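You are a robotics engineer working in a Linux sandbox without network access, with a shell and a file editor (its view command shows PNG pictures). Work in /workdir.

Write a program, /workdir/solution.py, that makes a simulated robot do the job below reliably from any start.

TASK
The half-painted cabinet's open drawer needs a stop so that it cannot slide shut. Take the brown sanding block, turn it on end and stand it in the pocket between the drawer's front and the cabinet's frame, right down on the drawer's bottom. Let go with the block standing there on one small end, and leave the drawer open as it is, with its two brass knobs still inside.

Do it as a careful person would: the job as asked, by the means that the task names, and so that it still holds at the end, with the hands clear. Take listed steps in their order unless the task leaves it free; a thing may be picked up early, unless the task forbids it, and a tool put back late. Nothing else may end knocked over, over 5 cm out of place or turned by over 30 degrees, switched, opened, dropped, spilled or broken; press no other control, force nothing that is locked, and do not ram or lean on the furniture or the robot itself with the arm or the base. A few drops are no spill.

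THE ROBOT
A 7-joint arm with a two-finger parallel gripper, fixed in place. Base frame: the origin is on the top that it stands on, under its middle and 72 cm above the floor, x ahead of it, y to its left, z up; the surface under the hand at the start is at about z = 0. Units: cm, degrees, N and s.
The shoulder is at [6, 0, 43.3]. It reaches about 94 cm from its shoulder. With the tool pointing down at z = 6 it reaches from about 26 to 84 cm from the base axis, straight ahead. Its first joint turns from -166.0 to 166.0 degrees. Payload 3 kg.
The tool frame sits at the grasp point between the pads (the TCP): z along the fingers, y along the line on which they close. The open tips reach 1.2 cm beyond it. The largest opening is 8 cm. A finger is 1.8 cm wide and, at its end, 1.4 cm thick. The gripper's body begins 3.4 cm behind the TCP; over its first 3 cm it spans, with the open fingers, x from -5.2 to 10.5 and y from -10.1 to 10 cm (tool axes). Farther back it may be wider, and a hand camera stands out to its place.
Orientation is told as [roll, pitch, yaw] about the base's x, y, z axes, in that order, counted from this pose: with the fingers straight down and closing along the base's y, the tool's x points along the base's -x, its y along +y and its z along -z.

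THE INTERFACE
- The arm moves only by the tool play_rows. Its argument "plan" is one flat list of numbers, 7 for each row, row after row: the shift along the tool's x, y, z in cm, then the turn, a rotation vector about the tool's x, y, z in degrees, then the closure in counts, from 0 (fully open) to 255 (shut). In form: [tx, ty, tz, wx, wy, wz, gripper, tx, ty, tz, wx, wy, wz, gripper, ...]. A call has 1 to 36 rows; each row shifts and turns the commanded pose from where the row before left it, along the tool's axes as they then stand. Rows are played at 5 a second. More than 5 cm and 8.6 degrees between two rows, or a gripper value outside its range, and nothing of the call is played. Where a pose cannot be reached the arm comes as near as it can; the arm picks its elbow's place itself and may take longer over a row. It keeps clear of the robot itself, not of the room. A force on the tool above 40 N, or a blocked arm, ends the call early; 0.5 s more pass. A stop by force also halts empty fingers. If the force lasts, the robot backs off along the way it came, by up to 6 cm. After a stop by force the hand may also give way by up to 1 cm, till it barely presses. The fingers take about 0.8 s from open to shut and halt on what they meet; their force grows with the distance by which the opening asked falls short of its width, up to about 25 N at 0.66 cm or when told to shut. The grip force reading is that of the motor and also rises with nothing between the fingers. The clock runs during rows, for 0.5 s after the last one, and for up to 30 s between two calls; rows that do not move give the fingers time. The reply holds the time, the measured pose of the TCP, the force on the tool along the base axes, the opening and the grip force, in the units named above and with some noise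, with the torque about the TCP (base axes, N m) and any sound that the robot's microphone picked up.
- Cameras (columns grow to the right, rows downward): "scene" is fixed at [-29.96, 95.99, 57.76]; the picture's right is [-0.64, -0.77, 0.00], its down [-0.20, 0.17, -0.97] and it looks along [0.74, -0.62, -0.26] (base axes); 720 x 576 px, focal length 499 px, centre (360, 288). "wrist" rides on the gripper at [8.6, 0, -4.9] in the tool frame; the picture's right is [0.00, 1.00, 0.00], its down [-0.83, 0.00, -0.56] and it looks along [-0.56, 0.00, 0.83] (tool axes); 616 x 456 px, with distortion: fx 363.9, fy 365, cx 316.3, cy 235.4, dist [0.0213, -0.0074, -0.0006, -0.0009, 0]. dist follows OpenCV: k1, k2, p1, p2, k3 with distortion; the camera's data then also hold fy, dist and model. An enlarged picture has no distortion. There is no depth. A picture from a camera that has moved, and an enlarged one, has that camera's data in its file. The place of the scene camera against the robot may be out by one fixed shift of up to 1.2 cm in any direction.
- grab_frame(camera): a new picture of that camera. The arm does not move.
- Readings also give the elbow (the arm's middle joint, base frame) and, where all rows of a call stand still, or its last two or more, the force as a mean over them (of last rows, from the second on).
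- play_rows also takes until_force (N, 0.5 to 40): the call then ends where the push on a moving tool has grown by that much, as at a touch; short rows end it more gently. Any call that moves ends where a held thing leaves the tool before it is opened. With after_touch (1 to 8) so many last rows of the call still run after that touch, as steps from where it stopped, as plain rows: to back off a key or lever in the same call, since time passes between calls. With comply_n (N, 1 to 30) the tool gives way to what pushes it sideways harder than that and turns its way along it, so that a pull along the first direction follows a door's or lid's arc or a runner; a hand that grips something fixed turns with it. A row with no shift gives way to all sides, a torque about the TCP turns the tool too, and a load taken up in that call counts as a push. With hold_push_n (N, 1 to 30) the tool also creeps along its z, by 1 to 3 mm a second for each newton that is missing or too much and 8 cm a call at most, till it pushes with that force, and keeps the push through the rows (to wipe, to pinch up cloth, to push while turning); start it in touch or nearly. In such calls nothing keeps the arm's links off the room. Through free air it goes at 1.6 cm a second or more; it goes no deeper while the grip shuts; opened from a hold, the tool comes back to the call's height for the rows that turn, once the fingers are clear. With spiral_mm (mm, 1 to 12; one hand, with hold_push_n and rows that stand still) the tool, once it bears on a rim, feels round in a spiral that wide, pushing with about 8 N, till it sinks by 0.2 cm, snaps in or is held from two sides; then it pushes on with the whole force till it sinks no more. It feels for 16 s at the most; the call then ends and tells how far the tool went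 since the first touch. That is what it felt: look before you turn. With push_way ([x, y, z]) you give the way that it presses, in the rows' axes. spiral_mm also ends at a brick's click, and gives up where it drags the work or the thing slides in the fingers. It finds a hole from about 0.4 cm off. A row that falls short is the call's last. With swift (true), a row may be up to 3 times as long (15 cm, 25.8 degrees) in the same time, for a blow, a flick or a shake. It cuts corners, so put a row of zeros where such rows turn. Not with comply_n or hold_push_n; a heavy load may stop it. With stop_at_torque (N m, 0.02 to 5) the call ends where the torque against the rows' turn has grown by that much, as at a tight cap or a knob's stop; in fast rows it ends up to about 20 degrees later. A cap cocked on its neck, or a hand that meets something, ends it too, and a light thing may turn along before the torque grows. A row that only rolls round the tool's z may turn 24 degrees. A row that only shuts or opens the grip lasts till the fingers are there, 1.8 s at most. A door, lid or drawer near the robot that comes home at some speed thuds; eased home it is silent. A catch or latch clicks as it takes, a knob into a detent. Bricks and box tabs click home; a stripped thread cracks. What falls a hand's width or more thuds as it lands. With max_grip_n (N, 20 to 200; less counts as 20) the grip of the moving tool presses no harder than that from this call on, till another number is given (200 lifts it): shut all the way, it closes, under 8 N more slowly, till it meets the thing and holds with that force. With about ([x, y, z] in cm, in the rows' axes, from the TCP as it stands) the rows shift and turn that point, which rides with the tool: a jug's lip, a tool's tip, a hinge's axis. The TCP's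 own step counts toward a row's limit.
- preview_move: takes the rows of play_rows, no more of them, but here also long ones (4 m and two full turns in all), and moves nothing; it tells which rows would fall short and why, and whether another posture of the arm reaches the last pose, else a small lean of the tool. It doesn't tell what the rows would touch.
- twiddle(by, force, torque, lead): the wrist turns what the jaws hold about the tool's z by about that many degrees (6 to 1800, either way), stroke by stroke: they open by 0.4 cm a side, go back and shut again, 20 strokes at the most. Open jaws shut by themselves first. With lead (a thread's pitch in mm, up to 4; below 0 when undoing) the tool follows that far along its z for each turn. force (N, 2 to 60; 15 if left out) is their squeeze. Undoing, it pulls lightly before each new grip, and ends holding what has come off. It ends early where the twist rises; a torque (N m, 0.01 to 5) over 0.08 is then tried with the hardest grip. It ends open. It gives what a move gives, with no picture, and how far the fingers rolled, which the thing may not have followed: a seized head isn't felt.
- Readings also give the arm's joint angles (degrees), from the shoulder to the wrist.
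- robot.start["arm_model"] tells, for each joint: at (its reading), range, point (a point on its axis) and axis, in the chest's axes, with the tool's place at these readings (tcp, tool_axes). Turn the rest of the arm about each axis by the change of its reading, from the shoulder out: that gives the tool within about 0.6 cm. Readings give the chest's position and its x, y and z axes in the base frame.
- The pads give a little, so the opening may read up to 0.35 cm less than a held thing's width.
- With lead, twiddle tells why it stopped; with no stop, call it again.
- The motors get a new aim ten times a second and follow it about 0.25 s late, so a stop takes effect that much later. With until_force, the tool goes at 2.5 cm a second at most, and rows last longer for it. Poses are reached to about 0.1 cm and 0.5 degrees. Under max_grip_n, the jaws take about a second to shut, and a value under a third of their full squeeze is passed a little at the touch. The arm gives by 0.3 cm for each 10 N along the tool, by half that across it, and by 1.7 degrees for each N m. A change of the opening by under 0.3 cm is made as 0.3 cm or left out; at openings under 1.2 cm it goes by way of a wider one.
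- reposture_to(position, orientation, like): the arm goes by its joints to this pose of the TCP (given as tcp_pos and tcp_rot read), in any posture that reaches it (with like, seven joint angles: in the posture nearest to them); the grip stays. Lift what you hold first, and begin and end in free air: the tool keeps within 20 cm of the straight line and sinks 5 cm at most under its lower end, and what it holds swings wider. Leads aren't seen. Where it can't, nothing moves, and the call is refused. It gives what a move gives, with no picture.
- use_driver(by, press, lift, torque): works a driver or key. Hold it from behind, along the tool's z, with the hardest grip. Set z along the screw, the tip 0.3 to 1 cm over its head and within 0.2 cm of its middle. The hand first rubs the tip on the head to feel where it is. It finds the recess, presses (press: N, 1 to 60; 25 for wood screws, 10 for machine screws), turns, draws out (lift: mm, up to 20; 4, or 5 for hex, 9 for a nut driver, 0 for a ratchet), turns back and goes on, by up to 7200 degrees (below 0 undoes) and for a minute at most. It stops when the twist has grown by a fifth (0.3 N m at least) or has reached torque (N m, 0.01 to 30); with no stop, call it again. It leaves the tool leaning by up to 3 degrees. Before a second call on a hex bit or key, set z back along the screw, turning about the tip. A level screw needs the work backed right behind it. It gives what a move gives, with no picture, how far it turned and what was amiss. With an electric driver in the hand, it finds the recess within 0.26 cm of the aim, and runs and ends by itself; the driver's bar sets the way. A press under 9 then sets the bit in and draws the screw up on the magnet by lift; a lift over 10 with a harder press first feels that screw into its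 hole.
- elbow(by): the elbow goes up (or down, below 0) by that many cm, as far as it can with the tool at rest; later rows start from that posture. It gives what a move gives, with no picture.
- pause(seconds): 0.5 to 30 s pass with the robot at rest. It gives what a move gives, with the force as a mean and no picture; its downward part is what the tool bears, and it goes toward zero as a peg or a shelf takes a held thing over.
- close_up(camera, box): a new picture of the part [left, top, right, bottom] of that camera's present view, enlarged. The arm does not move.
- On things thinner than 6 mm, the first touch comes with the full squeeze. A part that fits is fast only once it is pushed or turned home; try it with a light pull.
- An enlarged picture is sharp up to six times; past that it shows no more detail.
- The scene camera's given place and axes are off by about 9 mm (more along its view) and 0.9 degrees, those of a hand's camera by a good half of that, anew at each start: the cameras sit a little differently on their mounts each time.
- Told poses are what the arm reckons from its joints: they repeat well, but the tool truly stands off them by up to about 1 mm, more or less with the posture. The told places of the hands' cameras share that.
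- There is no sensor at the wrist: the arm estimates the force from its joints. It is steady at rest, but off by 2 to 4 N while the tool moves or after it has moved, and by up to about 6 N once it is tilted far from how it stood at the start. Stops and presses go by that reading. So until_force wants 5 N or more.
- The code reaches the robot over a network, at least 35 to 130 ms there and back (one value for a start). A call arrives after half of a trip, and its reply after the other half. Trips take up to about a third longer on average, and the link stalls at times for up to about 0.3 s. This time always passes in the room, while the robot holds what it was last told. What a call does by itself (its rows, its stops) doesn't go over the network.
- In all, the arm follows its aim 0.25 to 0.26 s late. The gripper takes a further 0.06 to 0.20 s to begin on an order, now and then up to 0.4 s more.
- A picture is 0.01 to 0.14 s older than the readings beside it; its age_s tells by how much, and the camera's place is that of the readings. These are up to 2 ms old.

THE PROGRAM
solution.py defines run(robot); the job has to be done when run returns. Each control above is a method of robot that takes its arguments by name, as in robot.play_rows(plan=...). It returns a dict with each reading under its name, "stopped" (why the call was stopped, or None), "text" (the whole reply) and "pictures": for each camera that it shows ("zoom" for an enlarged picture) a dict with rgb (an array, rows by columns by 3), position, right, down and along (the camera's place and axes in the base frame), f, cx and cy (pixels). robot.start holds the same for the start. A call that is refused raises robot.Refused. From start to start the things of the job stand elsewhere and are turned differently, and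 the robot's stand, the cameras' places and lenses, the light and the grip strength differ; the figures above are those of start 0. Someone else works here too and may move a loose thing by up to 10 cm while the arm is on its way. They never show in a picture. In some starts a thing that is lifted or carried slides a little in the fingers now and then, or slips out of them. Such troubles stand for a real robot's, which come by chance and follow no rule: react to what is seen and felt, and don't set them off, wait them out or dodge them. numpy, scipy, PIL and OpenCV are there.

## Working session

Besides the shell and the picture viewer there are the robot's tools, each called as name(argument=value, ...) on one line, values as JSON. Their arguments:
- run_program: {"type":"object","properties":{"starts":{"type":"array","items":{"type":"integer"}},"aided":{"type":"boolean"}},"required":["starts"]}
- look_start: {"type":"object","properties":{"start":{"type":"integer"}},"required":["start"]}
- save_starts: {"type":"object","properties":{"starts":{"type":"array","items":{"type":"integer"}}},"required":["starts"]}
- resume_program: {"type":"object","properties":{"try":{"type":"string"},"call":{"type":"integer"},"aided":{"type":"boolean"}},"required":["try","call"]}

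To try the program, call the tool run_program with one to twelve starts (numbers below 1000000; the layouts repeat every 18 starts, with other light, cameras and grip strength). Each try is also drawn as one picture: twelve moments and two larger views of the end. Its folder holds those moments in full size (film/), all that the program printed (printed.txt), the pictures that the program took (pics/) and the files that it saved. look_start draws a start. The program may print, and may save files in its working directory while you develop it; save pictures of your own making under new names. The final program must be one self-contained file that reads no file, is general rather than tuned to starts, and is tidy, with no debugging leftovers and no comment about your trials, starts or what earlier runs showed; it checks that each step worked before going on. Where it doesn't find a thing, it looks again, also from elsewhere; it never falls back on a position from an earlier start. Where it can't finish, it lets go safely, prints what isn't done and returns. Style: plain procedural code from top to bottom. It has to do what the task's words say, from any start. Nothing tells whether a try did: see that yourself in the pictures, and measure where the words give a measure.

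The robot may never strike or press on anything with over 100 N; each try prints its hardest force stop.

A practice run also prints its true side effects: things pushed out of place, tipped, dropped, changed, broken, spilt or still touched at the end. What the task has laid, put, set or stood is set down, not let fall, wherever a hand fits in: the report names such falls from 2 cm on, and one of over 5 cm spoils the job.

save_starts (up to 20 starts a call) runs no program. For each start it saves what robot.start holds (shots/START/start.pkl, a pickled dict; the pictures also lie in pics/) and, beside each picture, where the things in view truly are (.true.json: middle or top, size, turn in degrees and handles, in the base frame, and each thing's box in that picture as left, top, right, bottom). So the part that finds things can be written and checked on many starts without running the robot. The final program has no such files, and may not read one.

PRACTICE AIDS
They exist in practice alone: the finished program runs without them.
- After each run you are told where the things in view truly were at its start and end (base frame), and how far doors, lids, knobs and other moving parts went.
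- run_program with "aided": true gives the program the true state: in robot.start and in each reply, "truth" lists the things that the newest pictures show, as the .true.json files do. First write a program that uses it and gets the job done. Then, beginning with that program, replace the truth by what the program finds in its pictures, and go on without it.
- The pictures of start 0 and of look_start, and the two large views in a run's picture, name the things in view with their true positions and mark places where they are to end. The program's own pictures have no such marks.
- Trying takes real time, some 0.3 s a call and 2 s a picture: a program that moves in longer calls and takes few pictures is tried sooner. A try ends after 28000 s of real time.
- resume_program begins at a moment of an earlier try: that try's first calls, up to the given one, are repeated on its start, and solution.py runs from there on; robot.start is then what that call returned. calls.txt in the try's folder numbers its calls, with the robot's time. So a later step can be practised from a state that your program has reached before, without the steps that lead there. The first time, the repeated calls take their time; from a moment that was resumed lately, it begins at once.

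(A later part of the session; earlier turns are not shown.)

```bash
cd /workdir; sed -n 200,640p solution.py
```

```text
    return ((view["hue"] > hues[0]) & (view["hue"] < hues[1]) & (view["value"] > 0.08)
            & (view["saturation"] > saturations[0]) & (view["saturation"] < saturations[1]))


# ---------------------------------------------------------------- finding the cabinet

def box_faces(low, high, label, front=None, top=None):
    faces = []
    for axis, side in itertools.product(range(3), (0, 1)):
        picks = np.roll([[side, 0, 0], [side, 0, 1], [side, 1, 1], [side, 1, 0]], axis, axis=1)
        special = {(0, 0): front, (2, 1): top}.get((axis, side))
        faces.append((np.where(picks, high, low).astype(float), np.eye(3)[axis] * (2 * side - 1), special or label))
    return faces


def side_faces(sign):
    inner, outer = sign * HALF_INNER, sign * HALF_WIDTH
    outline = SIDE_CREST + SIDE_FOOT
    faces = [([(x, inner, z) for x, z in outline], (0, -sign, 0), WOOD),
             ([(x, inner, z) for x, z in SIDE_CREST], (0, -sign, 0), TEAL)]
    for index, ((x0, z0), (x1, z1)) in enumerate(zip(outline, outline[1:] + outline[:1])):
        faces.append(([(x0, inner, z0), (x1, inner, z1), (x1, outer, z1), (x0, outer, z0)], (z0 - z1, 0, x1 - x0),
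                      TEAL if index < len(SIDE_CREST) - 2 else WOOD_OR_TEAL))
    return faces + [([(x, outer, z) for x, z in outline], (0, sign, 0), WOOD)]


def cabinet_faces(eye, drawer_out):
    """The faces of the cabinet that look toward an eye in its frame, as (corners, label) from far to near."""
    body = box_faces((0, -HALF_INNER, 8), (DEPTH, HALF_INNER, TOP), WOOD, top=TEAL)
    body.append(([(0, -12, 14.3), (0, 12, 14.3), (0, 12, 35.5), (0, -12, 35.5)], (-1, 0, 0), MIRROR))
    for x, z in RAILS:
        body += box_faces((x - 0.9, -HALF_INNER, z - 0.9), (x + 0.9, HALF_INNER, z + 0.9), TEAL)
    drawer = box_faces((DRAWER_FRONT - drawer_out, -16.3, DRAWER_UNDER), (0, 16.3, DRAWER_RIM - 0.4), WOOD)
    drawer += box_faces((-drawer_out, -16.6, DRAWER_UNDER), (DRAWER_FRONT - drawer_out, 16.6, DRAWER_RIM), WOOD,
                        front=WOOD_OR_TEAL)
    near = 1 if eye[1] > 0 else -1
    faces = side_faces(-near) + (body + side_faces(near) if abs(eye[1]) > HALF_INNER else side_faces(near) + body)
    faces = faces + drawer if eye[0] < 0 else drawer + faces
    return [(corners, label) for corners, normal, label in faces if np.dot(eye - corners[0], normal) > 0]


def in_front(corners, depths):
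    """The part of a polygon where the depth, given for its corners, is above zero."""
    kept = []
    for a, b, near, far in zip(corners, np.roll(corners, -1, axis=0), depths, np.roll(depths, -1)):
        if near > 0:
            kept.append(a)
        if (near > 0) != (far > 0):
            kept.append(a + (b - a) * near / (near - far))
    return kept


def draw_cabinet(view, cabinet, drawer_out, step=1):
    camera = np.linalg.inv(cabinet) @ view["pose"]
    faces = []
    for corners, label in cabinet_faces(camera[:3, 3], drawer_out):
        depths = within(camera, corners)[:, 2] - 3
        if depths.max() > 0:
            faces.append((corners if depths.min() > 0 else in_front(np.array(corners, float), depths), label))
    canvas = np.zeros(view["grey"][::step, ::step].shape, np.uint8)
    if faces:
        pixels = project(view, apply(cabinet, np.concatenate([corners for corners, _ in faces]))) / step
        for corners, label in faces:
            fill(canvas, pixels[:len(corners)], label)
            pixels = pixels[len(corners):]
    return canvas


def cabinet_colours(view):
    return coloured(view, (12, 48), (0.24, 0.9)), coloured(view, (165, 205), (0.25, 1.1))


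def fit_cabinet(view, guess, reach, step):
    """Refine (x, y, yaw) or (x, y, yaw, drawer's travel); also gives the score and the share of agreeing pixels."""
    wood, teal = (mask[::step, ::step] for mask in cabinet_colours(view))
    seen = ~view["covered"][::step, ::step]
    votes = seen * np.stack([0 * wood, 2.0 * wood + 0.7 * teal - 1, 0.7 * wood + 2.5 * teal - 1,
                             2.0 * (wood | teal) - 1, 0 * wood])

    def drawn(values):
        cabinet = pose((values[0], values[1], 0), turn("z", values[2]))
        return draw_cabinet(view, cabinet, values[3] if len(values) > 3 else DRAWER_TRAVEL, step)

    def cost(values):
        return -np.take_along_axis(votes, drawn(values)[None], 0).sum()

    simplex = guess + np.vstack([np.zeros(len(guess)), np.diag([1, 1, 2, 0.5][:len(guess)]) * reach])
    best = minimize(cost, guess, method="Nelder-Mead",
                    options={"initial_simplex": simplex, "xatol": 0.04 * reach, "fatol": 5, "maxfev": 200})
    claimed = np.isin(drawn(best.x), (WOOD, TEAL, WOOD_OR_TEAL)) & seen
    return best.x, -best.fun, (claimed & (wood | teal)).sum() / max(claimed.sum(), 0.02 * claimed.size)


def search_cabinet(view):
    """The cabinet's (x, y, yaw) from a picture that shows most of it, or None."""
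    wood, teal = (cv2.GaussianBlur(mask.astype(np.float32), (0, 0), 6) for mask in cabinet_colours(view))
    wood_points = [(x, y, z) for x in (2, 17) for y in (-17, 17) for z in (8, 20, 32, 44)]
    wood_points += [(-10, y, 46) for y in (-14, 14)]
    teal_points = [(x, y, z) for x, z in RAILS + [(2, TOP)] for y in (-16, 0, 16)]
    grid = itertools.product(range(-100, 101, 4), repeat=2)
    places = np.array([(x, y, 0) for x, y in grid if 30 < np.hypot(x, y) < 105])
    guesses = []
    for yaw in range(0, 360, 15):
        facing = places[places @ turn("z", yaw)[:, 0] > 10]
        score = sum(np.sqrt(sample(mask, project(view, facing[:, None] + points @ turn("z", yaw).T), 0.1)).sum(1)
                    for mask, points in ((wood, np.array(wood_points)), (teal, np.array(teal_points))))
        guesses.append((score.max(), *facing[score.argmax(), :2], yaw))
    fits = [fit_cabinet(view, np.array(guess[1:], float), 5, 4) for guess in sorted(guesses, reverse=True)[:8]]
    found, _, share = fit_cabinet(view, max(fits, key=lambda fit: fit[1])[0], 2, 2)
    return found if share > 0.6 else None


# ---------------------------------------------------------------- finding the block

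def resting(face, x, y, yaw, lift=0.0, roll=0.0, pitch=0.0):
    """The block's pose with its axis number `face` upright. These values, the first four or all, are its "place"."""
    return pose((x, y, lift + BLOCK[face] / 2), turn("zxy", (yaw, roll, pitch)) @ np.roll(np.eye(3), face + 1, axis=1))


def place_of(block):
    face = int(np.abs(block[2, :3]).argmax())
    axes = np.roll(block[:3, :3], -face - 1, axis=1)
    axes[:, 1:] *= np.sign(axes[2, 2])
    yaw, roll, pitch = Rotation.from_matrix(axes).as_euler("zxy", degrees=True)
    return face, block[0, 3], block[1, 3], yaw, block[2, 3] - BLOCK[face] / 2, roll, pitch


def cork_mask(view):
    mask = coloured(view, (22, 42), (0.3, 0.68)).astype(np.uint8)
    return cv2.morphologyEx(mask, cv2.MORPH_OPEN, np.ones((3, 3), np.uint8)) > 0


def block_candidates(view, hidden):
    """For the three likeliest brown patches, the places that explain each, the best first, as (match, place)."""
    patches, _ = ndimage.label(cork_mask(view) & ~hidden)
    found = []
    for number, (rows, columns) in enumerate(ndimage.find_objects(patches), 1):
        pixels = np.argwhere(patches[rows, columns] == number)[:, ::-1] + (columns.start, rows.start)
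        centre = pixels.mean(0)
        middle = on_level(view, centre, 2)[0]
        scale = view["focal"][0] / within(view["pose"], middle)[2]
        if np.hypot(*middle[:2]) > 105 or not 10 < len(pixels) / scale ** 2 < 250:
            continue
        step, half, slack = scale / 4, 32, 20
        corner = centre - step * (half + slack)
        votes = np.where(patches == number, 1, hidden - 1.0).astype(np.float32)
        votes = sample(votes, corner + step * np.indices((2 * (half + slack),) * 2).T).copy()

        def matched(face, yaw):
            """Slide the block's shape, brown inside and not brown just round it, over the patch."""
            block = resting(face, *on_level(view, centre, BLOCK[face] / 2)[0, :2], yaw)
            outline = (project(view, apply(block, CORNERS * (BLOCK - 0.4))) - centre) / step + half
            shape = np.zeros((2 * half, 2 * half), np.float32)
            fill(shape, cv2.convexHull(outline.astype(np.float32))[:, 0], 1.5)
            shape[grown(shape > 0, 5)] -= 0.5
            _, best, _, shift = cv2.minMaxLoc(cv2.matchTemplate(votes, shape, cv2.TM_CCORR))
            x, y, _ = on_level(view, centre + step * np.subtract(shift, slack), BLOCK[face] / 2)[0]
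            return best / np.abs(shape).sum(), (face, x, y, yaw)

        found.append(sorted((max(matched(face, yaw) for yaw in range(0, 180, 5)) for face in range(3)), reverse=True))
    return sorted(found, reverse=True)[:3]


def scale_at(view, points):
    """Pixels for each cm at these points."""
    return view["focal"][0] / np.maximum(within(view["pose"], points)[..., 2], 5)


def outline_pixels(view, block, points, radii, normals):
    placed = apply(block, points)
    return project(view, placed) + normals * (radii * scale_at(view, placed) + 0.4)[:, None]


def block_edges(view, hidden, block, reach, plain=False):
    """Edges near the block's expected outline, as (points, radii, normals, pixels), and which parts are in sight.

    An edge is where brown turns grey, or, round a plain face, any change of colour.
    """
    corners = project(view, apply(block, CORNERS * (BLOCK - 1)))
    ring = cv2.convexHull(corners.astype(np.float32), returnPoints=False)[:, 0]
    points, radii, normals = [], [], []
    for a, b in zip(ring, np.roll(ring, -1)):
        edge, along = CORNERS[b] - CORNERS[a], corners[b] - corners[a]
        radius, length = BLOCK_ROUNDING[np.abs(edge).argmax()], np.linalg.norm(along)
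        for share in np.linspace(0.05, 0.95, min(1 + int(length / 4), 3 + int(1.5 * np.abs(edge) @ BLOCK))):
            points.append((CORNERS[a] + share * edge) * (BLOCK - 2 * radius))
            radii.append(radius)
            normals.append(np.array([along[1], -along[0]]) / length)
    points, radii, normals = np.array(points), np.array(radii), np.array(normals)
    offsets = np.arange(-reach, reach, 0.5)[:, None] * normals[:, None]
    probes = outline_pixels(view, block, points, radii, normals)[:, None] + offsets

    def slope(image):
        return ndimage.gaussian_filter1d(sample(image, probes), 2, axis=1, order=1)

    if plain:
        drop = sum(np.abs(slope(channel)) for channel in cv2.split(np.log(view["rgb"] + 12))) / 1.5
    else:
        drop = -slope(np.clip((view["rgb"][..., 0] - view["rgb"][..., 2]) / (view["grey"] + 10), 0, 0.6))
    pixels = probes[np.arange(len(points)), drop.argmax(1)]
    in_sight = sample(hidden.astype(np.float32), probes, 1.0).max(1) < 0.5
    found = in_sight & (drop.max(1) > 0.025)
    return (points[found], radii[found], normals[found], pixels[found]), in_sight


def edge_errors(view, block, edges):
    """How far the edges lie from the block's outline, in cm."""
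    points, radii, normals, pixels = edges
    off = ((outline_pixels(view, block, points, radii, normals) - pixels) * normals).sum(1)
    return off / scale_at(view, apply(block, points))


def speckle(view, hidden, block):
    """How speckled the picture is where the block should be: cork is, plain wood is not."""
    inside = hull_mask(view, apply(block, CORNERS * (BLOCK - 1.2))) & ~hidden
    grain = cv2.cornerMinEigenVal(np.log(view["grey"] + 12).astype(np.float32), 5)
    return np.sqrt(max(np.median(grain[inside]), 0)) if inside.any() else 0.0


def refine_block(view, hidden, place, expected):
    """Fit a place to the block's outline; gives (edges found less those missed, place, edges), or None.

    Where the block is not expected, its outline has to show well or its face has to be speckled.
    """
    def errors(values):
        return np.r_[edge_errors(view, resting(face, *values), edges), lowest(resting(face, *values)) / 4]

    face, *values = place
    scale = scale_at(view, resting(*place)[:3, 3])
    for reach in (1.2, 0.6, 0.35):
        edges, in_sight = block_edges(view, hidden, resting(face, *values), 3 + reach * scale)
        if len(edges[0]) < 18:
            return None
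        fit = least_squares(errors, values, loss="cauchy", f_scale=0.3 * reach,
                            x_scale=(1, 1, 10, 1, 10, 10)[:len(values)], ftol=1e-4)
        values = fit.x
    block, close = resting(face, *values), np.abs(fit.fun[:-1]) < 0.2 + 1 / scale
    share = close.sum() / len(in_sight)
    if close.sum() < max(0.65 * in_sight.sum(), 16) or not -1.2 < lowest(block) < 2.5:
        return None
    if ((expected and difference(block, resting(*place))[0] < 1.5) or (share > 0.72 and len(place) == 4)
            or (share > 0.5 and speckle(view, hidden, block) > 0.025)):
        return 2 * close.sum() - in_sight.sum(), (face, *values), tuple(part[close] for part in edges)
    return None


def corrected(world, view):
    """A wrist view with the camera where it truly sits, and with the fingers marked."""
    view = {**view, "pose": view["told"] @ nudge(world["mount"])}
    finger = np.array([(x, view["opening"] / 2 + y, z) for x in (-1.1, 1.1)
                       for y, z in ((0, 1.2), (1.4, 1.2), (0, -0.9), (1, -3.4), (2.8, -3.4), (2.8, -2.2))])
    fingers = hull_mask(view, apply(view["tool"], finger)) | hull_mask(view, apply(view["tool"], finger * (1, -1, 1)))
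    return {**view, "covered": grown(fingers, 12 if mount_known(world) else 50)}


def hidden_part(world, view):
    cabinet = draw_cabinet(view, world["cabinet"], world["drawer_out"]) > 0
    return grown(cabinet, 8) | view["covered"]


def mount_known(world):
    """Whether the block, at one place, was seen from sides different enough to tell how the camera sits."""
    return world["mount_fixed"] or any(difference(spot["sights"][0][0]["told"], view["told"])[1] > 50
                                       for spot in world["spots"] for view, _ in spot["sights"])


def adjust(world, spots):
    """Fit the block's places and the camera's mount to all sights; also gives the newest sight's error."""
    def spots_for(values):
        parts = np.split(values[6:], np.cumsum([len(spot["place"]) - 1 for spot in spots]))
        return [{**spot, "place": (spot["place"][0], *part)} for spot, part in zip(spots, parts)]

    def errors(values):
        return [edge_errors({**view, "pose": view["told"] @ nudge(values)}, resting(*spot["place"]), edges)
                for spot in spots_for(values) for view, edges in spot["sights"]]

    def weighed(values):
        return np.r_[np.concatenate(errors(values)) / 0.15, (values[:6] - expected) / spread]

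    expected, spread = (world["mount"], 1e-3) if world["mount_fixed"] else (0, np.repeat([0.45, 0.3], 3))
    guess = np.concatenate([world["mount"]] + [spot["place"][1:] for spot in spots])
    values = least_squares(weighed, guess, method="lm").x
    return spots_for(values), values[:6], np.abs(errors(values)[-1]).mean()


def sight_block(world, view):
    """Look for the block on the bench in a wrist view, and learn its place and the camera's mount from it.

    It is taken to lie level unless a tilt, as on top of something, explains its outline much better.
    """
    hidden = hidden_part(world, view)
    known = [] if world["block"] is None else [place_of(world["block"])]
    facing = known[0][3] if known else 0
    guesses = known + [(face, x, y, facing + wrapped(yaw - facing, 180), 0, 0, 0)
                       for patch in block_candidates(view, hidden) for match, (face, x, y, yaw) in patch
                       if match > max(0.45, patch[0][0] - 0.12)]
    fits = [refine_block(view, hidden, guess[:count], guess in known)
            for guess in guesses for count in ((4, 7) if mount_known(world) else (4,))]
    if not any(fits):
        world["block"] = None
        return False
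    belief = {4: 1, 7: 1.05 if known and tilt(world["block"]) > 4 else 0.75}
    _, place, edges = max(filter(None, fits), key=lambda fit: fit[0] * belief[len(fit[1])])
    readings = [world["spots"] + [{"place": place, "sights": [(view, edges)]}]]
    for last in world["spots"][-1:]:
        fuller = max(last["place"], place, key=len)
        if not differ(resting(*place), resting(*last["place"]), 3, 4 if len(fuller) == 4 else 20):
            readings.insert(0, world["spots"][:-1] + [{"place": fuller, "sights": last["sights"] + [(view, edges)]}])
    for spots in readings:
        spots, mount, error = adjust(world, spots)
        if error < 0.12:
            break
    world.update(spots=spots, mount=mount, block=resting(*spots[-1]["place"]))
    return True


# ---------------------------------------------------------------- following the block close up

def face_marks(view, block, margin):
    """For each face that is in good view, its speckles as (points in the block's frame, descriptors)."""
    marks = {}
    eye = within(block, view["pose"][:3, 3])
    shade = np.log(view["grey"] + 12)
    for axis, side in itertools.product(range(3), (-1, 1)):
        normal, across, down = np.roll(np.eye(3), -axis, axis=0)
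        middle = side * normal * BLOCK / 2
        if side * normal @ (eye - middle) < 0.2 * np.linalg.norm(eye - middle):
            continue
        corner = middle - (across + down) * (BLOCK / 2 + margin)
        steps = np.array([across, down]) / 24
        columns, rows = np.meshgrid(*(np.arange((BLOCK @ way + 2 * margin) * 24) for way in (across, down)))
        points = corner + np.stack([columns, rows], -1) @ steps
        pixels = project(view, apply(block, points))
        usable = ~grown(sample(view["covered"].astype(np.float32), pixels, 1.0) > 0.5, 4)
        image = sample(shade, pixels, float(np.median(shade)))
        image -= cv2.GaussianBlur(image, (0, 0), 8)
        on_face = usable & (block_distance(np.eye(4), points) < 0.01)
        if on_face.sum() < 500:
            continue
        image = np.clip(128 + 30 * image / (np.median(np.abs(image[on_face])) + 1e-3), 0, 255).astype(np.uint8)
        keys, descriptors = cv2.SIFT_create().detectAndCompute(image, usable.astype(np.uint8))
        if len(keys) > 10:
            marks[axis, side] = corner + np.array([key.pt for key in keys]) @ steps, descriptors
    return marks


def match_block(view, marks, guess):
    """The pose near the guess at which the picture shows the block's known speckles, or None."""
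    points, pixels = [], []
    for face, (seen, descriptors) in face_marks(view, guess, 2.5).items():
        if face not in marks:
            continue
        pairs = [best for best, second in cv2.BFMatcher().knnMatch(marks[face][1], descriptors, k=2)
                 if best.distance < 0.8 * second.distance]
        if len(pairs) < 10:
            continue
        known, now = marks[face][0][[pair.queryIdx for pair in pairs]], seen[[pair.trainIdx for pair in pairs]]
        _, agree = cv2.findHomography(np.delete(known, face[0], 1), np.delete(now, face[0], 1), cv2.RANSAC, 0.08)
        if agree is not None and agree.sum() >= 10:
            points.extend(known[agree[:, 0] > 0])
            pixels.extend(project(view, apply(guess, now[agree[:, 0] > 0])))
    if len(points) < 12:
        return None

    def errors(values):
        return np.r_[(project(view, apply(guess @ nudge(values), points)) - pixels).ravel(), values / 30]

    fit = least_squares(errors, np.zeros(6), loss="soft_l1")
    block = guess @ nudge(fit.x)
    return None if differ(guess, block, 7, 45) or np.abs(fit.fun).mean() > 1.5 else block


def match_outline(view, guess):
    """The block's pose by its outline, or None. This is coarse, so the guess stands unless it is clearly off."""
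    def moved(values):
        slide = pose((values[0], 0, values[1]), turn("y", values[2]))
        return view["tool"] @ slide @ np.linalg.inv(view["tool"]) @ guess

    def errors(values):
        return np.r_[edge_errors(view, moved(values), edges), values / (30, 30, 100)]

    fits = [(0.55, None)]
    for sag, swing in itertools.product((0, 1.2, 2.4, 3.6), (0, -12, 12)):
        values = np.r_[-sag * view["tool"][2, [0, 2]], swing]
        for reach in (14, 8, 8):
            edges, in_sight = block_edges(view, view["covered"], moved(values), reach, plain=True)
            values = least_squares(errors, values, loss="cauchy", f_scale=reach / 80, x_scale=(1, 1, 10), ftol=1e-4).x
        share = (np.abs(edge_errors(view, moved(values), edges)) < 0.15).sum() / max(in_sight.sum(), 20)
        fits.append((share - 0.15, moved(values)) if differ(guess, moved(values), 1.1, 8) else (share, guess))
    return max(fits, key=lambda fit: fit[0])[1]


def shows_cork(view, block):
    """Whether the camera faces speckled cork rather than the plain sandpaper side."""
    return speckle(view, view["covered"], block) > 0.018


def follow_block(view, marks, guess, pivot):
    """The block's pose, where it may have swung from the guess about a point, in the plane of the pads; or None."""
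    hinge = pose(pivot, view["tool"][:3, :3])
    for swing in (0, -25, 25, -50, 50, -75, 75):
        swung = hinge @ pose(rotation=turn("y", swing)) @ np.linalg.inv(hinge) @ guess
        block = match_block(view, marks, swung)
        if block is not None and differ(block, swung, 1, 3):
            block = match_block(view, marks, block)
        if block is not None:
            return block
    if shows_cork(view, guess):
        return None
    if not on_bench(guess) and view["pose"][2, 3] < DRAWER_RIM + 7:
        return guess  # From so low the drawer's front hides the outline, and touch has to tell.
    return match_outline(view, guess)


# ---------------------------------------------------------------- the things on the bench

def stereo_points(view, hidden, others):
    """The points in space of a picture's edges, matched in the other (view, hidden) pairs level by level."""
    def detail(each, mask):
        image, weight = np.log(each["grey"] + 12), np.where(mask, 1e-4, 1).astype(np.float32)
        around = cv2.GaussianBlur(image * weight, (0, 0), 3) / cv2.GaussianBlur(weight, (0, 0), 3)
        return weight * (cv2.GaussianBlur(image, (0, 0), 0.7) - around)

    def summed(image):
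        return cv2.blur(image, (5, 5))

    own = np.ascontiguousarray(detail(view, hidden)[::2, ::2])
    rows, columns = np.indices(own.shape)
    origin = view["pose"][:3, 3]
    way = rays(view, 2 * np.stack([columns, rows], -1)).reshape(*own.shape, 3)
    way /= np.minimum(way[..., 2:], -0.2)
    nearest = max(origin[2] - 42, 14)
    levels = origin[2] - 1 / np.arange(1 / (origin[2] + 3), 1 / nearest, 1 / (view["focal"][0] * 7))
    power = summed(own * own)
    worst = np.ones((len(levels), *own.shape), np.float32)
    for other, other_hidden in others:
        layers = np.dstack([detail(other, other_hidden), ~other_hidden]).astype(np.float32)
        for index, level in enumerate(levels):
            where = project(other, origin + way * (level - origin[2])).astype(np.float32)
            warped, seen = cv2.split(cv2.remap(layers, where, None, cv2.INTER_LINEAR))
            match = 2 * summed(own * warped) / (power + summed(warped * warped) + 1e-5)
```

```bash
cd /workdir; sed -n 640,1060p solution.py
```

```text
            match = 2 * summed(own * warped) / (power + summed(warped * warped) + 1e-5)
            worst[index] = np.minimum(worst[index], np.where(seen > 0.99, match, -1))
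    best = np.clip(worst.argmax(0), 1, len(levels) - 2)
    below, peak, above = (worst[best + shift, rows, columns] for shift in (-1, 0, 1))
    rival = np.where(np.abs(np.arange(len(levels))[:, None, None] - best) > 4, worst, -1).max(0)
    good = (peak > 0.7) & (peak > rival + 0.1) & (np.abs(own) > 0.015) & ~hidden[::2, ::2]
    between = np.clip((above - below) / np.maximum(4 * peak - 2 * above - 2 * below, 1e-3), -0.5, 0.5)
    heights = np.interp((best + between)[good], np.arange(len(levels)), levels)
    return origin + way[good] * (heights - origin[2])[:, None]


def map_bench(world, views):
    """Enter what three parallel wrist views show on the bench, the block apart, in the height map."""
    views = [corrected(world, view) for view in views]
    masks = [hidden_part(world, view) for view in views]
    block = apply(world["block"], CORNERS * BLOCK)
    pairs = [(view, mask | grown(hull_mask(view, block), 8)) for view, mask in zip(views, masks)]
    points = np.concatenate([stereo_points(*pairs[index], pairs[:index] + pairs[index + 1:]) for index in range(3)])
    points = points[block_distance(world["block"], points) > 2.3]  # Nearer, its shadow's edges give false matches.
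    points = points[cKDTree(points).query_ball_point(points, 1.0, return_length=True) > 14]
    floor = np.dstack([cell_places(), np.zeros(world["heights"].shape)])
    seen = np.ones(world["heights"].shape, bool)
    for view, mask in zip(views, masks):
        seen &= sample(mask.astype(np.float32), project(view, floor), 1.0) < 0.5
        seen &= sample(view["covered"].astype(np.float32), project(view, floor + UNSEEN_HEIGHT * UP), 1.0) < 0.5
    heights = np.zeros(seen.shape)
    np.maximum.at(heights, cells(points), points[:, 2])
    # A jar's or tub's rim shows only in parts, so the whole circle round them counts as taken.
    vessels, count = ndimage.label(grown(heights > 5, 4))
    for number in range(1, count + 1):
        rim = (vessels == number) & (heights > 5)
        middle, radius = cv2.minEnclosingCircle(floor[rim, :2].astype(np.float32))
        if radius < 8:
            inside = np.linalg.norm(floor[..., :2] - middle, axis=2) < radius - 0.7
            heights[inside] = np.maximum(heights[inside], np.percentile(heights[rim], 90))
            world["vessels"].append((middle, radius))
    set_heights(world, np.maximum(heights, np.where(seen, 0, world["heights"])))
    world["bare"] |= seen
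    world["bare"][cells(points)] = False


def find_knobs(world, view):
    """The brass knobs that a view shows in the drawer, as (x, y) in the cabinet's frame."""
    brass = coloured(view, (41.5, 65), (0.3, 1.1)) & ~view["covered"] & ~view["glare"]
    block = world["block"] if world["held"] is None else view["tool"] @ world["held"]
    if block is not None and not on_bench(block):
        brass &= ~hull_mask(view, apply(block, CORNERS * BLOCK))
    patches, _ = ndimage.label(brass, np.ones((3, 3)))
    knobs = []
    for number in np.flatnonzero(np.bincount(patches.ravel())[1:] > 40) + 1:
        hull = cv2.convexHull(cv2.findNonZero((patches == number).astype(np.uint8)))
        centre, radius = cv2.minEnclosingCircle(hull)
        middle = on_level(view, centre, DRAWER_BOTTOM + 2)[0]
        x, y, _ = within(world["cabinet"], middle)
        knob_like = 0.7 < radius / scale_at(view, middle) < 2.2 and cv2.contourArea(hull) > 1.5 * radius ** 2
        if knob_like and -world["drawer_out"] < x < 4 and abs(y) < 16:
            knobs.append((x, y))
    return knobs


# ---------------------------------------------------------------- the arm and its clearance

# Spheres (x, y, z, radius) round the hand, in the tool's frame.
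HAND = np.array([(0, y, z, 2.3) for y in np.linspace(-8.4, 8.4, 7) for z in (-5.4, -9.6)]
                + [(-4.2, y, z, 1.4) for y in (-0.8, 0.8) for z in (-5.6, -7.6)]
                + [(9.5, 0, -6.8, 2.3), (5.5, 0, -8.4, 1.5), (0, -7.5, -14, 3.0), (0, 8.5, -12.5, 2.8)]
                + [(0, 0, z, 5.3) for z in (-15, -20, -25)])
FINGERS = np.array([(0, side * y, z, 1.0) for side in (-1, 1) for y, z in ((4.6, 0.2), (4.9, -1.2), (5.9, -2.6))])
# Spheres round the links: (joint, joint whose axis runs along the link, distance along it,
# distance along the joint's own axis, radius).
LINKS = ([(1, 2, along, 0, 7.0) for along in (12, 19, 26)] + [(3, 2, 0, across, 7.0) for across in (-6, 0, 6)]
         + [(5, 4, along, 0, 7.0) for along in (-32, -27, -22)]
         + [(5, 4, -18, 5, 5.5), (5, 4, -13, 8, 5.0), (5, 4, -7, 9, 5.0), (5, 4, 0, 8, 6.2), (5, 4, 0, 1, 6.5)])
STAND = [((-22, -13, 0), (17, 24, 10)), ((-10, -12, 0), (17, 12, 50))]
POLE = ((-21, 14, 0), (-13, 23, 200))
CELL, REACH = 0.5, 110
LEVELS = np.array([1.0, 1.8, 2.8, 4, 5.5, 7, 8.2, 9.4, 10.6, 12, 15, 19, 24, 30, 36, 45, 70])
UNSEEN_HEIGHT = 11.5


def arm_frames(model, postures):
    """For each posture the joints' points and axes and the tool's pose."""
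    rotation, shift = np.tile(np.eye(3), (len(postures), 1, 1)), np.tile(model["chest"], (len(postures), 1))
    points, axes = [], []
    for point, axis, angle in zip(model["point"], model["axis"], np.radians(postures - model["at"]).T):
        points.append(rotation @ point + shift)
        axes.append(rotation @ axis)
        rotation = Rotation.from_rotvec(axes[-1] * angle[:, None]).as_matrix() @ rotation
        shift = points[-1] - rotation @ point
    tools = np.tile(np.eye(4), (len(postures), 1, 1))
    tools[:, :3, :3], tools[:, :3, 3] = rotation @ model["tool_axes"].T, rotation @ model["tcp"] + shift
    return np.stack(points, 1), np.stack(axes, 1), tools


def solve_postures(model, goals, seeds, rounds):
    """Postures near the seeds that reach the goals, and how freely the tool can move in each (0: not reached)."""
    low, high = model["range"].T + [[4], [-4]]
    postures = seeds.copy()
    for _ in range(rounds):
        points, axes, tools = arm_frames(model, postures)
        twist = Rotation.from_matrix(goals[:, :3, :3] @ tools[:, :3, :3].transpose(0, 2, 1)).as_rotvec()
        error = np.hstack([goals[:, :3, 3] - tools[:, :3, 3], 25 * twist])
        jacobian = np.concatenate([np.cross(axes, tools[:, None, :3, 3] - points), 25 * axes], 2)
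        normal = jacobian.transpose(0, 2, 1) @ jacobian
        change = np.degrees(jacobian @ np.linalg.solve(normal + 2 * np.eye(6), error[..., None]))[..., 0]
        postures += change / np.maximum(np.abs(change).max(1, keepdims=True) / 20, 1)
        postures[:, :6] = np.clip(postures[:, :6], low[:6], high[:6])
    postures[:, 6] = (postures[:, 6] - low[6]) % 360 + low[6]
    reached = (np.linalg.norm(error, axis=1) < 0.05) & ((postures > low + 2) & (postures < high - 2)).all(1)
    return postures, reached * np.sqrt(np.abs(np.linalg.eigvalsh(normal)[:, 0]))


def cabinet_distance(world, points):
    if world["cabinet"] is None:
        return np.full(points.shape[:-1], np.inf)
    local, out = within(world["cabinet"], points), world["drawer_out"]
    parts = [((0, -HALF_WIDTH, 0), (DEPTH, HALF_WIDTH, 53.3)),
             ((5, -HALF_WIDTH, 0), (DEPTH, HALF_WIDTH, 59.5)),
             ((12.5, -HALF_WIDTH, 0), (DEPTH, HALF_WIDTH, 68.1)),
             ((-out, -HALF_INNER, DRAWER_UNDER), (0, HALF_INNER, DRAWER_BOTTOM + 2.6)),
             ((-out, -HALF_INNER, DRAWER_UNDER), (DRAWER_FRONT - out, HALF_INNER, DRAWER_RIM)),
             ((-out, -HALF_INNER, DRAWER_UNDER), (0, -15.3, DRAWER_RIM)),
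             ((-out, 15.3, DRAWER_UNDER), (0, HALF_INNER, DRAWER_RIM)),
             ((-out - 4, -3, 41.5), (-out, 3, 49.5)),  # the drawer's pull
             ((-3, -16, 20.5), (0, -13, 23.5)),  # the door's knob
             ((0, -12, 52), (5.5, -3, 54.4)), ((0, -25, 52), (5.5, -12, 56)),  # the brush on the top
             ((DEPTH + 10, -200, 0), (100, 200, 200))]  # the wall
    return np.min([box_distance(local, *part) for part in parts], axis=0) - world["cabinet_doubt"]


def cell_places():
    middles = np.arange(-REACH, REACH, CELL) + CELL / 2
    return np.stack(np.meshgrid(middles, middles, indexing="ij"), -1)


def cells(points):
    return tuple(np.moveaxis(np.clip((points[..., :2] + REACH) / CELL, 0, 2 * REACH / CELL - 1).astype(int), -1, 0))


def clutter_distance(world, points):
    above = np.maximum(points[..., 2:] - LEVELS, 0).astype(np.float32)
    return np.sqrt((world["clutter"][cells(points)] ** 2 + above ** 2).min(-1))


def set_heights(world, heights):
    """Keep the bench's height map, and for each level every cell's distance from what reaches up to it."""
    distances = [cv2.distanceTransform((heights <= floor).astype(np.uint8), cv2.DIST_L2, 5)
                 for floor in np.r_[0.7, LEVELS[:-1]]]
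    world.update(heights=heights, clutter=CELL * np.minimum(np.dstack(distances), 400))


def block_spheres(block):
    core = [(x, y, 0) for x in (-4.1, -1.4, 1.4, 4.1) for y in (-1.7, 1.7)]
    return np.column_stack([apply(block, core), np.full(len(core), 2.2)])


def clearance(world, postures, held=None, at_work=False):
    """The least room, for each posture, between the arm with what it holds and everything else.

    At work the hand may be round the block and just above the bench.
    """
    points, axes, tools = arm_frames(world["arm"], postures)
    spheres = np.vstack([HAND, FINGERS] + ([] if held is None else [block_spheres(held)]))
    links = np.stack([points[:, joint] + along * axes[:, link] + across * axes[:, joint]
                      for joint, link, along, across, _ in LINKS], 1)
    centres = np.concatenate([links, spheres[:, :3] @ tools[:, :3, :3].transpose(0, 2, 1) + tools[:, None, :3, 3]], 1)
    radii = np.r_[[link[-1] for link in LINKS], spheres[:, 3]]
    distance = np.min([cabinet_distance(world, centres), clutter_distance(world, centres),
                       box_distance(centres, *POLE)], axis=0)
    wrist = len(LINKS) - 2
    for part in STAND:
        distance[:, wrist:] = np.minimum(distance[:, wrist:], box_distance(centres[:, wrist:], *part))
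    distance[:, :len(LINKS)] = np.minimum(distance[:, :len(LINKS)], links[..., 2])
    if at_work:
        scrapes = (centres[..., 2] - radii)[:, :len(LINKS) + len(HAND)].min(1) < 0.8
        return np.where(scrapes, -1, (distance - radii).min(1))
    distance = np.minimum(distance, centres[..., 2])
    if world["block"] is not None:
        distance = np.minimum(distance, block_distance(world["block"], centres))
    return (distance - radii).min(1)


def rank_tracks(world, tracks, costs, need, want, held=None, at_work=False):
    """Postures that follow each track of tool poses with the needed room, best first, as (cost, index, postures)."""
    if not tracks:
        return []
    swings = np.array([0, -30, 30, -60, 60])
    index = np.repeat(np.arange(len(tracks)), len(swings))
    tracks, swing = np.asarray(tracks), np.tile(swings, len(tracks))
    wrist = tracks[index, 0, :3, 3] - 20 * tracks[index, 0, :3, 2] - world["arm"]["point"][0]
    seeds = np.tile([0.0, 25, 0, 95, 0, 70, 0], (len(index), 1))
    seeds[:, 0], seeds[:, 2] = heading(wrist.T) + swing, -swing
    seeds[:, 6] = heading(wrist.T) - heading(-tracks[index, 0, :3, 0].T)
    postures, cost = seeds[:, None], np.asarray(costs, float)[index]
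    room, freedom = np.full(len(index), float(want)), np.full(len(index), 7.0)
    for step in range(tracks.shape[1]):
        solved, free = solve_postures(world["arm"], tracks[index, step], postures[:, -1], 12 if step else 35)
        keep = (free > 2) & ((step == 0) | (np.abs(solved - postures[:, -1]).max(1) < 40))
        if not keep.any():
            return []
        room[keep] = np.minimum(room[keep], clearance(world, solved[keep], held, at_work))
        keep &= room >= need
        postures = np.concatenate([postures, solved[:, None]], 1)[keep]
        index, cost, room, freedom = index[keep], cost[keep], room[keep], np.minimum(freedom, free)[keep]
        if not keep.any():
            return []
    postures = postures[:, 1:]
    cost += 10 * ((want - room) / (want - need)) ** 2 + 0.15 * (7 - freedom) ** 2 + np.abs(postures[:, 0, 2]) / 60
    cost += np.abs(postures[:, 0] - world["posture"]) @ [2, 2, 2, 2, 1, 1, 1] / 300
    return [(cost[best], index[best], postures[best]) for best in np.argsort(cost)]


def plan_route(world, goal):
    """Postures from the present one to the goal, joined by straight moves of the joints that keep clear of things."""
    lever = np.array([1.1, 1.1, 0.9, 0.9, 0.45, 0.5, 0.2])
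    ends = np.array([world["posture"], goal])

    def free(postures, margin):
        both = np.vstack([ends, postures])
        room = clearance(world, both, world["held"])
        if world["held"] is not None and margin > 3:  # Where there is a choice, nothing is carried over open paint.
            carried = (arm_frames(world["arm"], both)[2] @ world["held"])[:, :2, 3]
            for middle, radius in world["vessels"]:
                room = np.minimum(room, np.linalg.norm(carried - middle, axis=1) - radius)
        from_ends = np.linalg.norm((postures[:, None] - ends) * lever, axis=2)
        return room[2:] >= np.minimum(margin, (room[:2] - 0.4 + 0.1 * from_ends).min(1))

    def open_between(a, b, margin):
        return free(np.linspace(a, b, 2 + int(np.linalg.norm((b - a) * lever) / 1.5)), margin).all()

    chance = world["chance"]
    low, high = world["arm"]["range"].T + [[6], [-6]]
    for margin, count, spread in ((5, 300, 16), (4, 500, 25), (2.5, 800, 30)):
        nodes = ends[0] + np.clip(chance.uniform(-0.2, 1.2, (count, 1)), 0, 1) * (ends[1] - ends[0])
        nodes = np.clip(nodes + chance.normal(0, spread, nodes.shape) * chance.uniform(0.2, 1, (count, 1)), low, high)
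        nodes = np.vstack([ends, nodes[free(nodes, margin + 1)]])
        lengths = np.linalg.norm((nodes[:, None] - nodes) * lever, axis=2)
        lengths, checked = 3 + lengths + lengths ** 2 / 200, set()
        for _ in range(600):
            total, before = dijkstra(lengths, indices=1, return_predecessors=True)
            if not np.isfinite(total[0]):
                break
            route = [0]
            while route[-1] != 1:
                route.append(before[route[-1]])
            for a, b in set(zip(route, route[1:])) - checked:
                checked.add((a, b))
                if not open_between(nodes[a], nodes[b], margin):
                    lengths[a, b] = lengths[b, a] = np.inf
            if np.isfinite(lengths[route[:-1], route[1:]]).all():
                short = [0]
                while short[-1] != 1:
                    here = nodes[short[-1]]
                    short.append(next(node for node in route[::-1] if open_between(here, nodes[node], margin)))
                return nodes[short]
    return None


# ---------------------------------------------------------------- moving and looking

def note(world, reply):
    """Keep a reply's readings; gives why the call was stopped, if it was."""
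    world["tool"] = pose(reply["tcp_pos"], turn("xyz", reply["tcp_rot"]) @ DOWN)
    world["posture"], world["opening"] = np.array(reply["joint angles"], float), reply["opening"]
    return reply["stopped"]


def travel(robot, world, route):
    for start, end in zip(route, route[1:]):
        legs = 1 + int((np.abs(end - start) / [40, 40, 40, 40, 60, 60, 120]).max())
        for posture in np.linspace(start, end, legs + 1)[1:]:
            tool = arm_frames(world["arm"], posture[None])[2][0]
            angles = Rotation.from_matrix(tool[:3, :3] @ DOWN).as_euler("xyz", degrees=True)
            stopped = note(world, robot.reposture_to(position=tool[:3, 3].tolist(), orientation=angles.tolist(),
                                                     like=posture.tolist()))
            if stopped:
                raise Trouble(f"the arm was stopped on its way ({stopped})")


def go_to_best(robot, world, ranked, aim):
    """Go to the start of the best track to which there is a way; gives its index and postures.

    Postures that have led to trouble come last.
    """
    def troubles(entry):
        return sum(np.abs(entry[2][0] - posture).max() < 12 for posture in world["shunned"])

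    for _, index, postures in sorted(ranked, key=lambda entry: entry[0] + 5 * troubles(entry))[:8]:
        route = plan_route(world, postures[0])
        if route is not None:
            world["aim"] = postures[0]
            travel(robot, world, route)
            return index, postures
        world["shunned"].append(postures[0])
    raise NoWay(f"there is no clear way to {aim}")


def glide(robot, world, goal, step=1.5, **stops):
    """Move the tool straight to the goal; gives why it was stopped, if it was."""
    rotation, shift = world["tool"][:3, :3], goal[:3, 3] - world["tool"][:3, 3]
    twist = Rotation.from_matrix(rotation.T @ goal[:3, :3]).as_rotvec(degrees=True)
    count = min(36, 1 + int(max(np.linalg.norm(shift) / step, np.linalg.norm(twist) / 3)))
    plan = []
    for row in range(count):
        axes = rotation @ Rotation.from_rotvec(twist * row / count, degrees=True).as_matrix()
        plan += [*(shift @ axes / count).tolist(), *(twist / count).tolist(), world["grip"]]
    return note(world, robot.play_rows(plan=plan, **stops))


def rise(robot, world, height):
    stopped = glide(robot, world, raised(world["tool"], height))
    if stopped:
        raise Trouble(f"the hand was stopped as it rose ({stopped})")


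def set_grip(robot, world, closure):
    world["grip"] = closure
    note(world, robot.play_rows(plan=[0, 0, 0, 0, 0, 0, closure] * 3))


def room_along(world, goals, held=None):
    """The least room as the tool moves on through these poses; below zero where it cannot."""
    posture, room = world["posture"][None], np.inf
    for goal in goals:
        posture, freedom = solve_postures(world["arm"], goal[None], posture, 15)
        room = min(room, clearance(world, posture, held, at_work=True)[0] if freedom[0] > 1 else -9)
    return room


def look_at_scene(robot, world):
    return make_view(robot.grab_frame(camera="scene")["pictures"]["scene"], world["casts"]["scene"])


def look(robot, world):
    """A wrist view, taken once the arm has settled."""
    note(world, robot.pause(seconds=0.5))
    view = make_view(robot.grab_frame(camera="wrist")["pictures"]["wrist"], world["casts"]["wrist"])
    return corrected(world, {**view, "told": view["pose"], "tool": world["tool"], "opening": world["opening"]})


def go_look(robot, world, target, distances, bearings, aim, shifts=((0, 0, 0),)):
    """Wrist views down on the target, one for each shift; bearings maps the camera's possible headings to costs."""
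    tracks, costs = [], []
    for (rank, distance), bearing, slant, side in itertools.product(enumerate(distances), bearings,
                                                                    (10, 24, 38, 52), (0, -20, 20)):
        axes = turn("z", bearing) @ turn("x", side) @ turn("y", -slant) @ [[0, 1, 0], [1, 0, 0], [0, 0, -1]]
        eye = target - distance * axes @ (0, -0.15, 0.99)
        sight = 12 if target[2] > DRAWER_BOTTOM else cabinet_distance(world, np.linspace(eye, target, 12)[:8]).min()
        if sight > 2:
            tracks.append([pose(eye + turn("z", bearing) @ shift, axes) @ np.linalg.inv(world["camera"])
                           for shift in shifts])
            costs.append(bearings[bearing] + 3 * rank + (slant / 20) ** 2 + (side / 15) ** 2 + max(12 - sight, 0) / 3)
    _, postures = go_to_best(robot, world, rank_tracks(world, tracks, costs, 2.5, 6, world["held"]), aim)
    views = [look(robot, world)]
    for posture in postures[1:]:
        travel(robot, world, [world["posture"], posture])
        views.append(look(robot, world))
    return views


# ---------------------------------------------------------------- the steps of the job

def place_cabinet(world, values, doubt):
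    world.update(cabinet=pose((values[0], values[1], 0), turn("z", values[2])), cabinet_doubt=doubt)


def measure_drawer(world):
    """Fit the cabinet, the drawer and the knobs to the view from above, with what is known of the camera's mount."""
    view = corrected(world, world["drawer_view"])
    values = np.array([*world["cabinet"][:2, 3], heading(world["cabinet"][:3, 0]), world["drawer_out"]])
    for reach in (3, 1):
        values, _, share = fit_cabinet(view, values, reach, 2)
    if share < 0.75 or not DRAWER_FRONT + 5 < values[3] < DRAWER_TRAVEL + 2.5:
        world["drawer_view"] = None
        raise Trouble("the open drawer does not show from above")
    place_cabinet(world, values, 0.3 if mount_known(world) else 2)
    world["drawer_out"] = min(values[3], DRAWER_TRAVEL)
    world["knobs"] = find_knobs(world, view)


def view_drawer(robot, world):
    bearings = {heading(world["cabinet"][:3, 0]) + swing: (swing / 25) ** 2 for swing in range(-60, 61, 20)}
    target = apply(world["cabinet"], (-7, 0, 48))
    world["drawer_view"], = go_look(robot, world, target, (36, 30, 42), bearings, "a view of the drawer")
    measure_drawer(world)


def find_cabinet(robot, world):
    """Find the cabinet with the scene camera, else from high up with both cameras, then measure it from above."""
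    found = search_cabinet(look_at_scene(robot, world))
    for bearing in (0, 55, -55, 110, -110):
        if found is not None:
            break
        if world["cabinet"] is None:
            set_heights(world, np.where(np.linalg.norm(cell_places(), axis=2) > 38, LEVELS[-1], UNSEEN_HEIGHT))
        go_to_best(robot, world, [(0, 0, np.array([[bearing, -35.0, 0, 85, 0, 115, 0]]))], "a lookout")
        found = search_cabinet(look_at_scene(robot, world))
        if found is None:
            found = search_cabinet(look(robot, world))
    if found is None:
        raise Trouble("the cabinet is not in sight")
    place_cabinet(world, found, 5)
    set_heights(world, np.full(world["heights"].shape, UNSEEN_HEIGHT))
    view_drawer(robot, world)


def likely_places(robot, world):
    """Where to look for the block: at speckled brown patches in the scene camera, then all round the cabinet."""
    scene = look_at_scene(robot, world)
    cabinet = world["cabinet"]
    x, y, yaw = fit_cabinet(scene, np.array([*cabinet[:2, 3], heading(cabinet[:3, 0])]), 2, 2)[0]
    hidden = grown(draw_cabinet(scene, pose((x, y, 0), turn("z", yaw)), world["drawer_out"]) > 0, 4)
    patches = []
    for (overlap, place), *_ in block_candidates(scene, hidden):
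        if overlap > 0.3:
            size = np.array(hidden.shape[::-1])
            corner = np.clip(project(scene, resting(*place)[:3, 3]) - size / 8, 0, 0.75 * size).astype(int)
            zoom = robot.close_up(camera="scene", box=[*corner.tolist(), *(corner + size // 4).tolist()])
            zoom = make_view(zoom["pictures"]["zoom"], world["casts"]["scene"])
            grain = speckle(zoom, ~grown(cork_mask(zoom), 2), resting(*place))
            patches.append((overlap * min(grain, 0.035), resting(*place)[:3, 3]))
```

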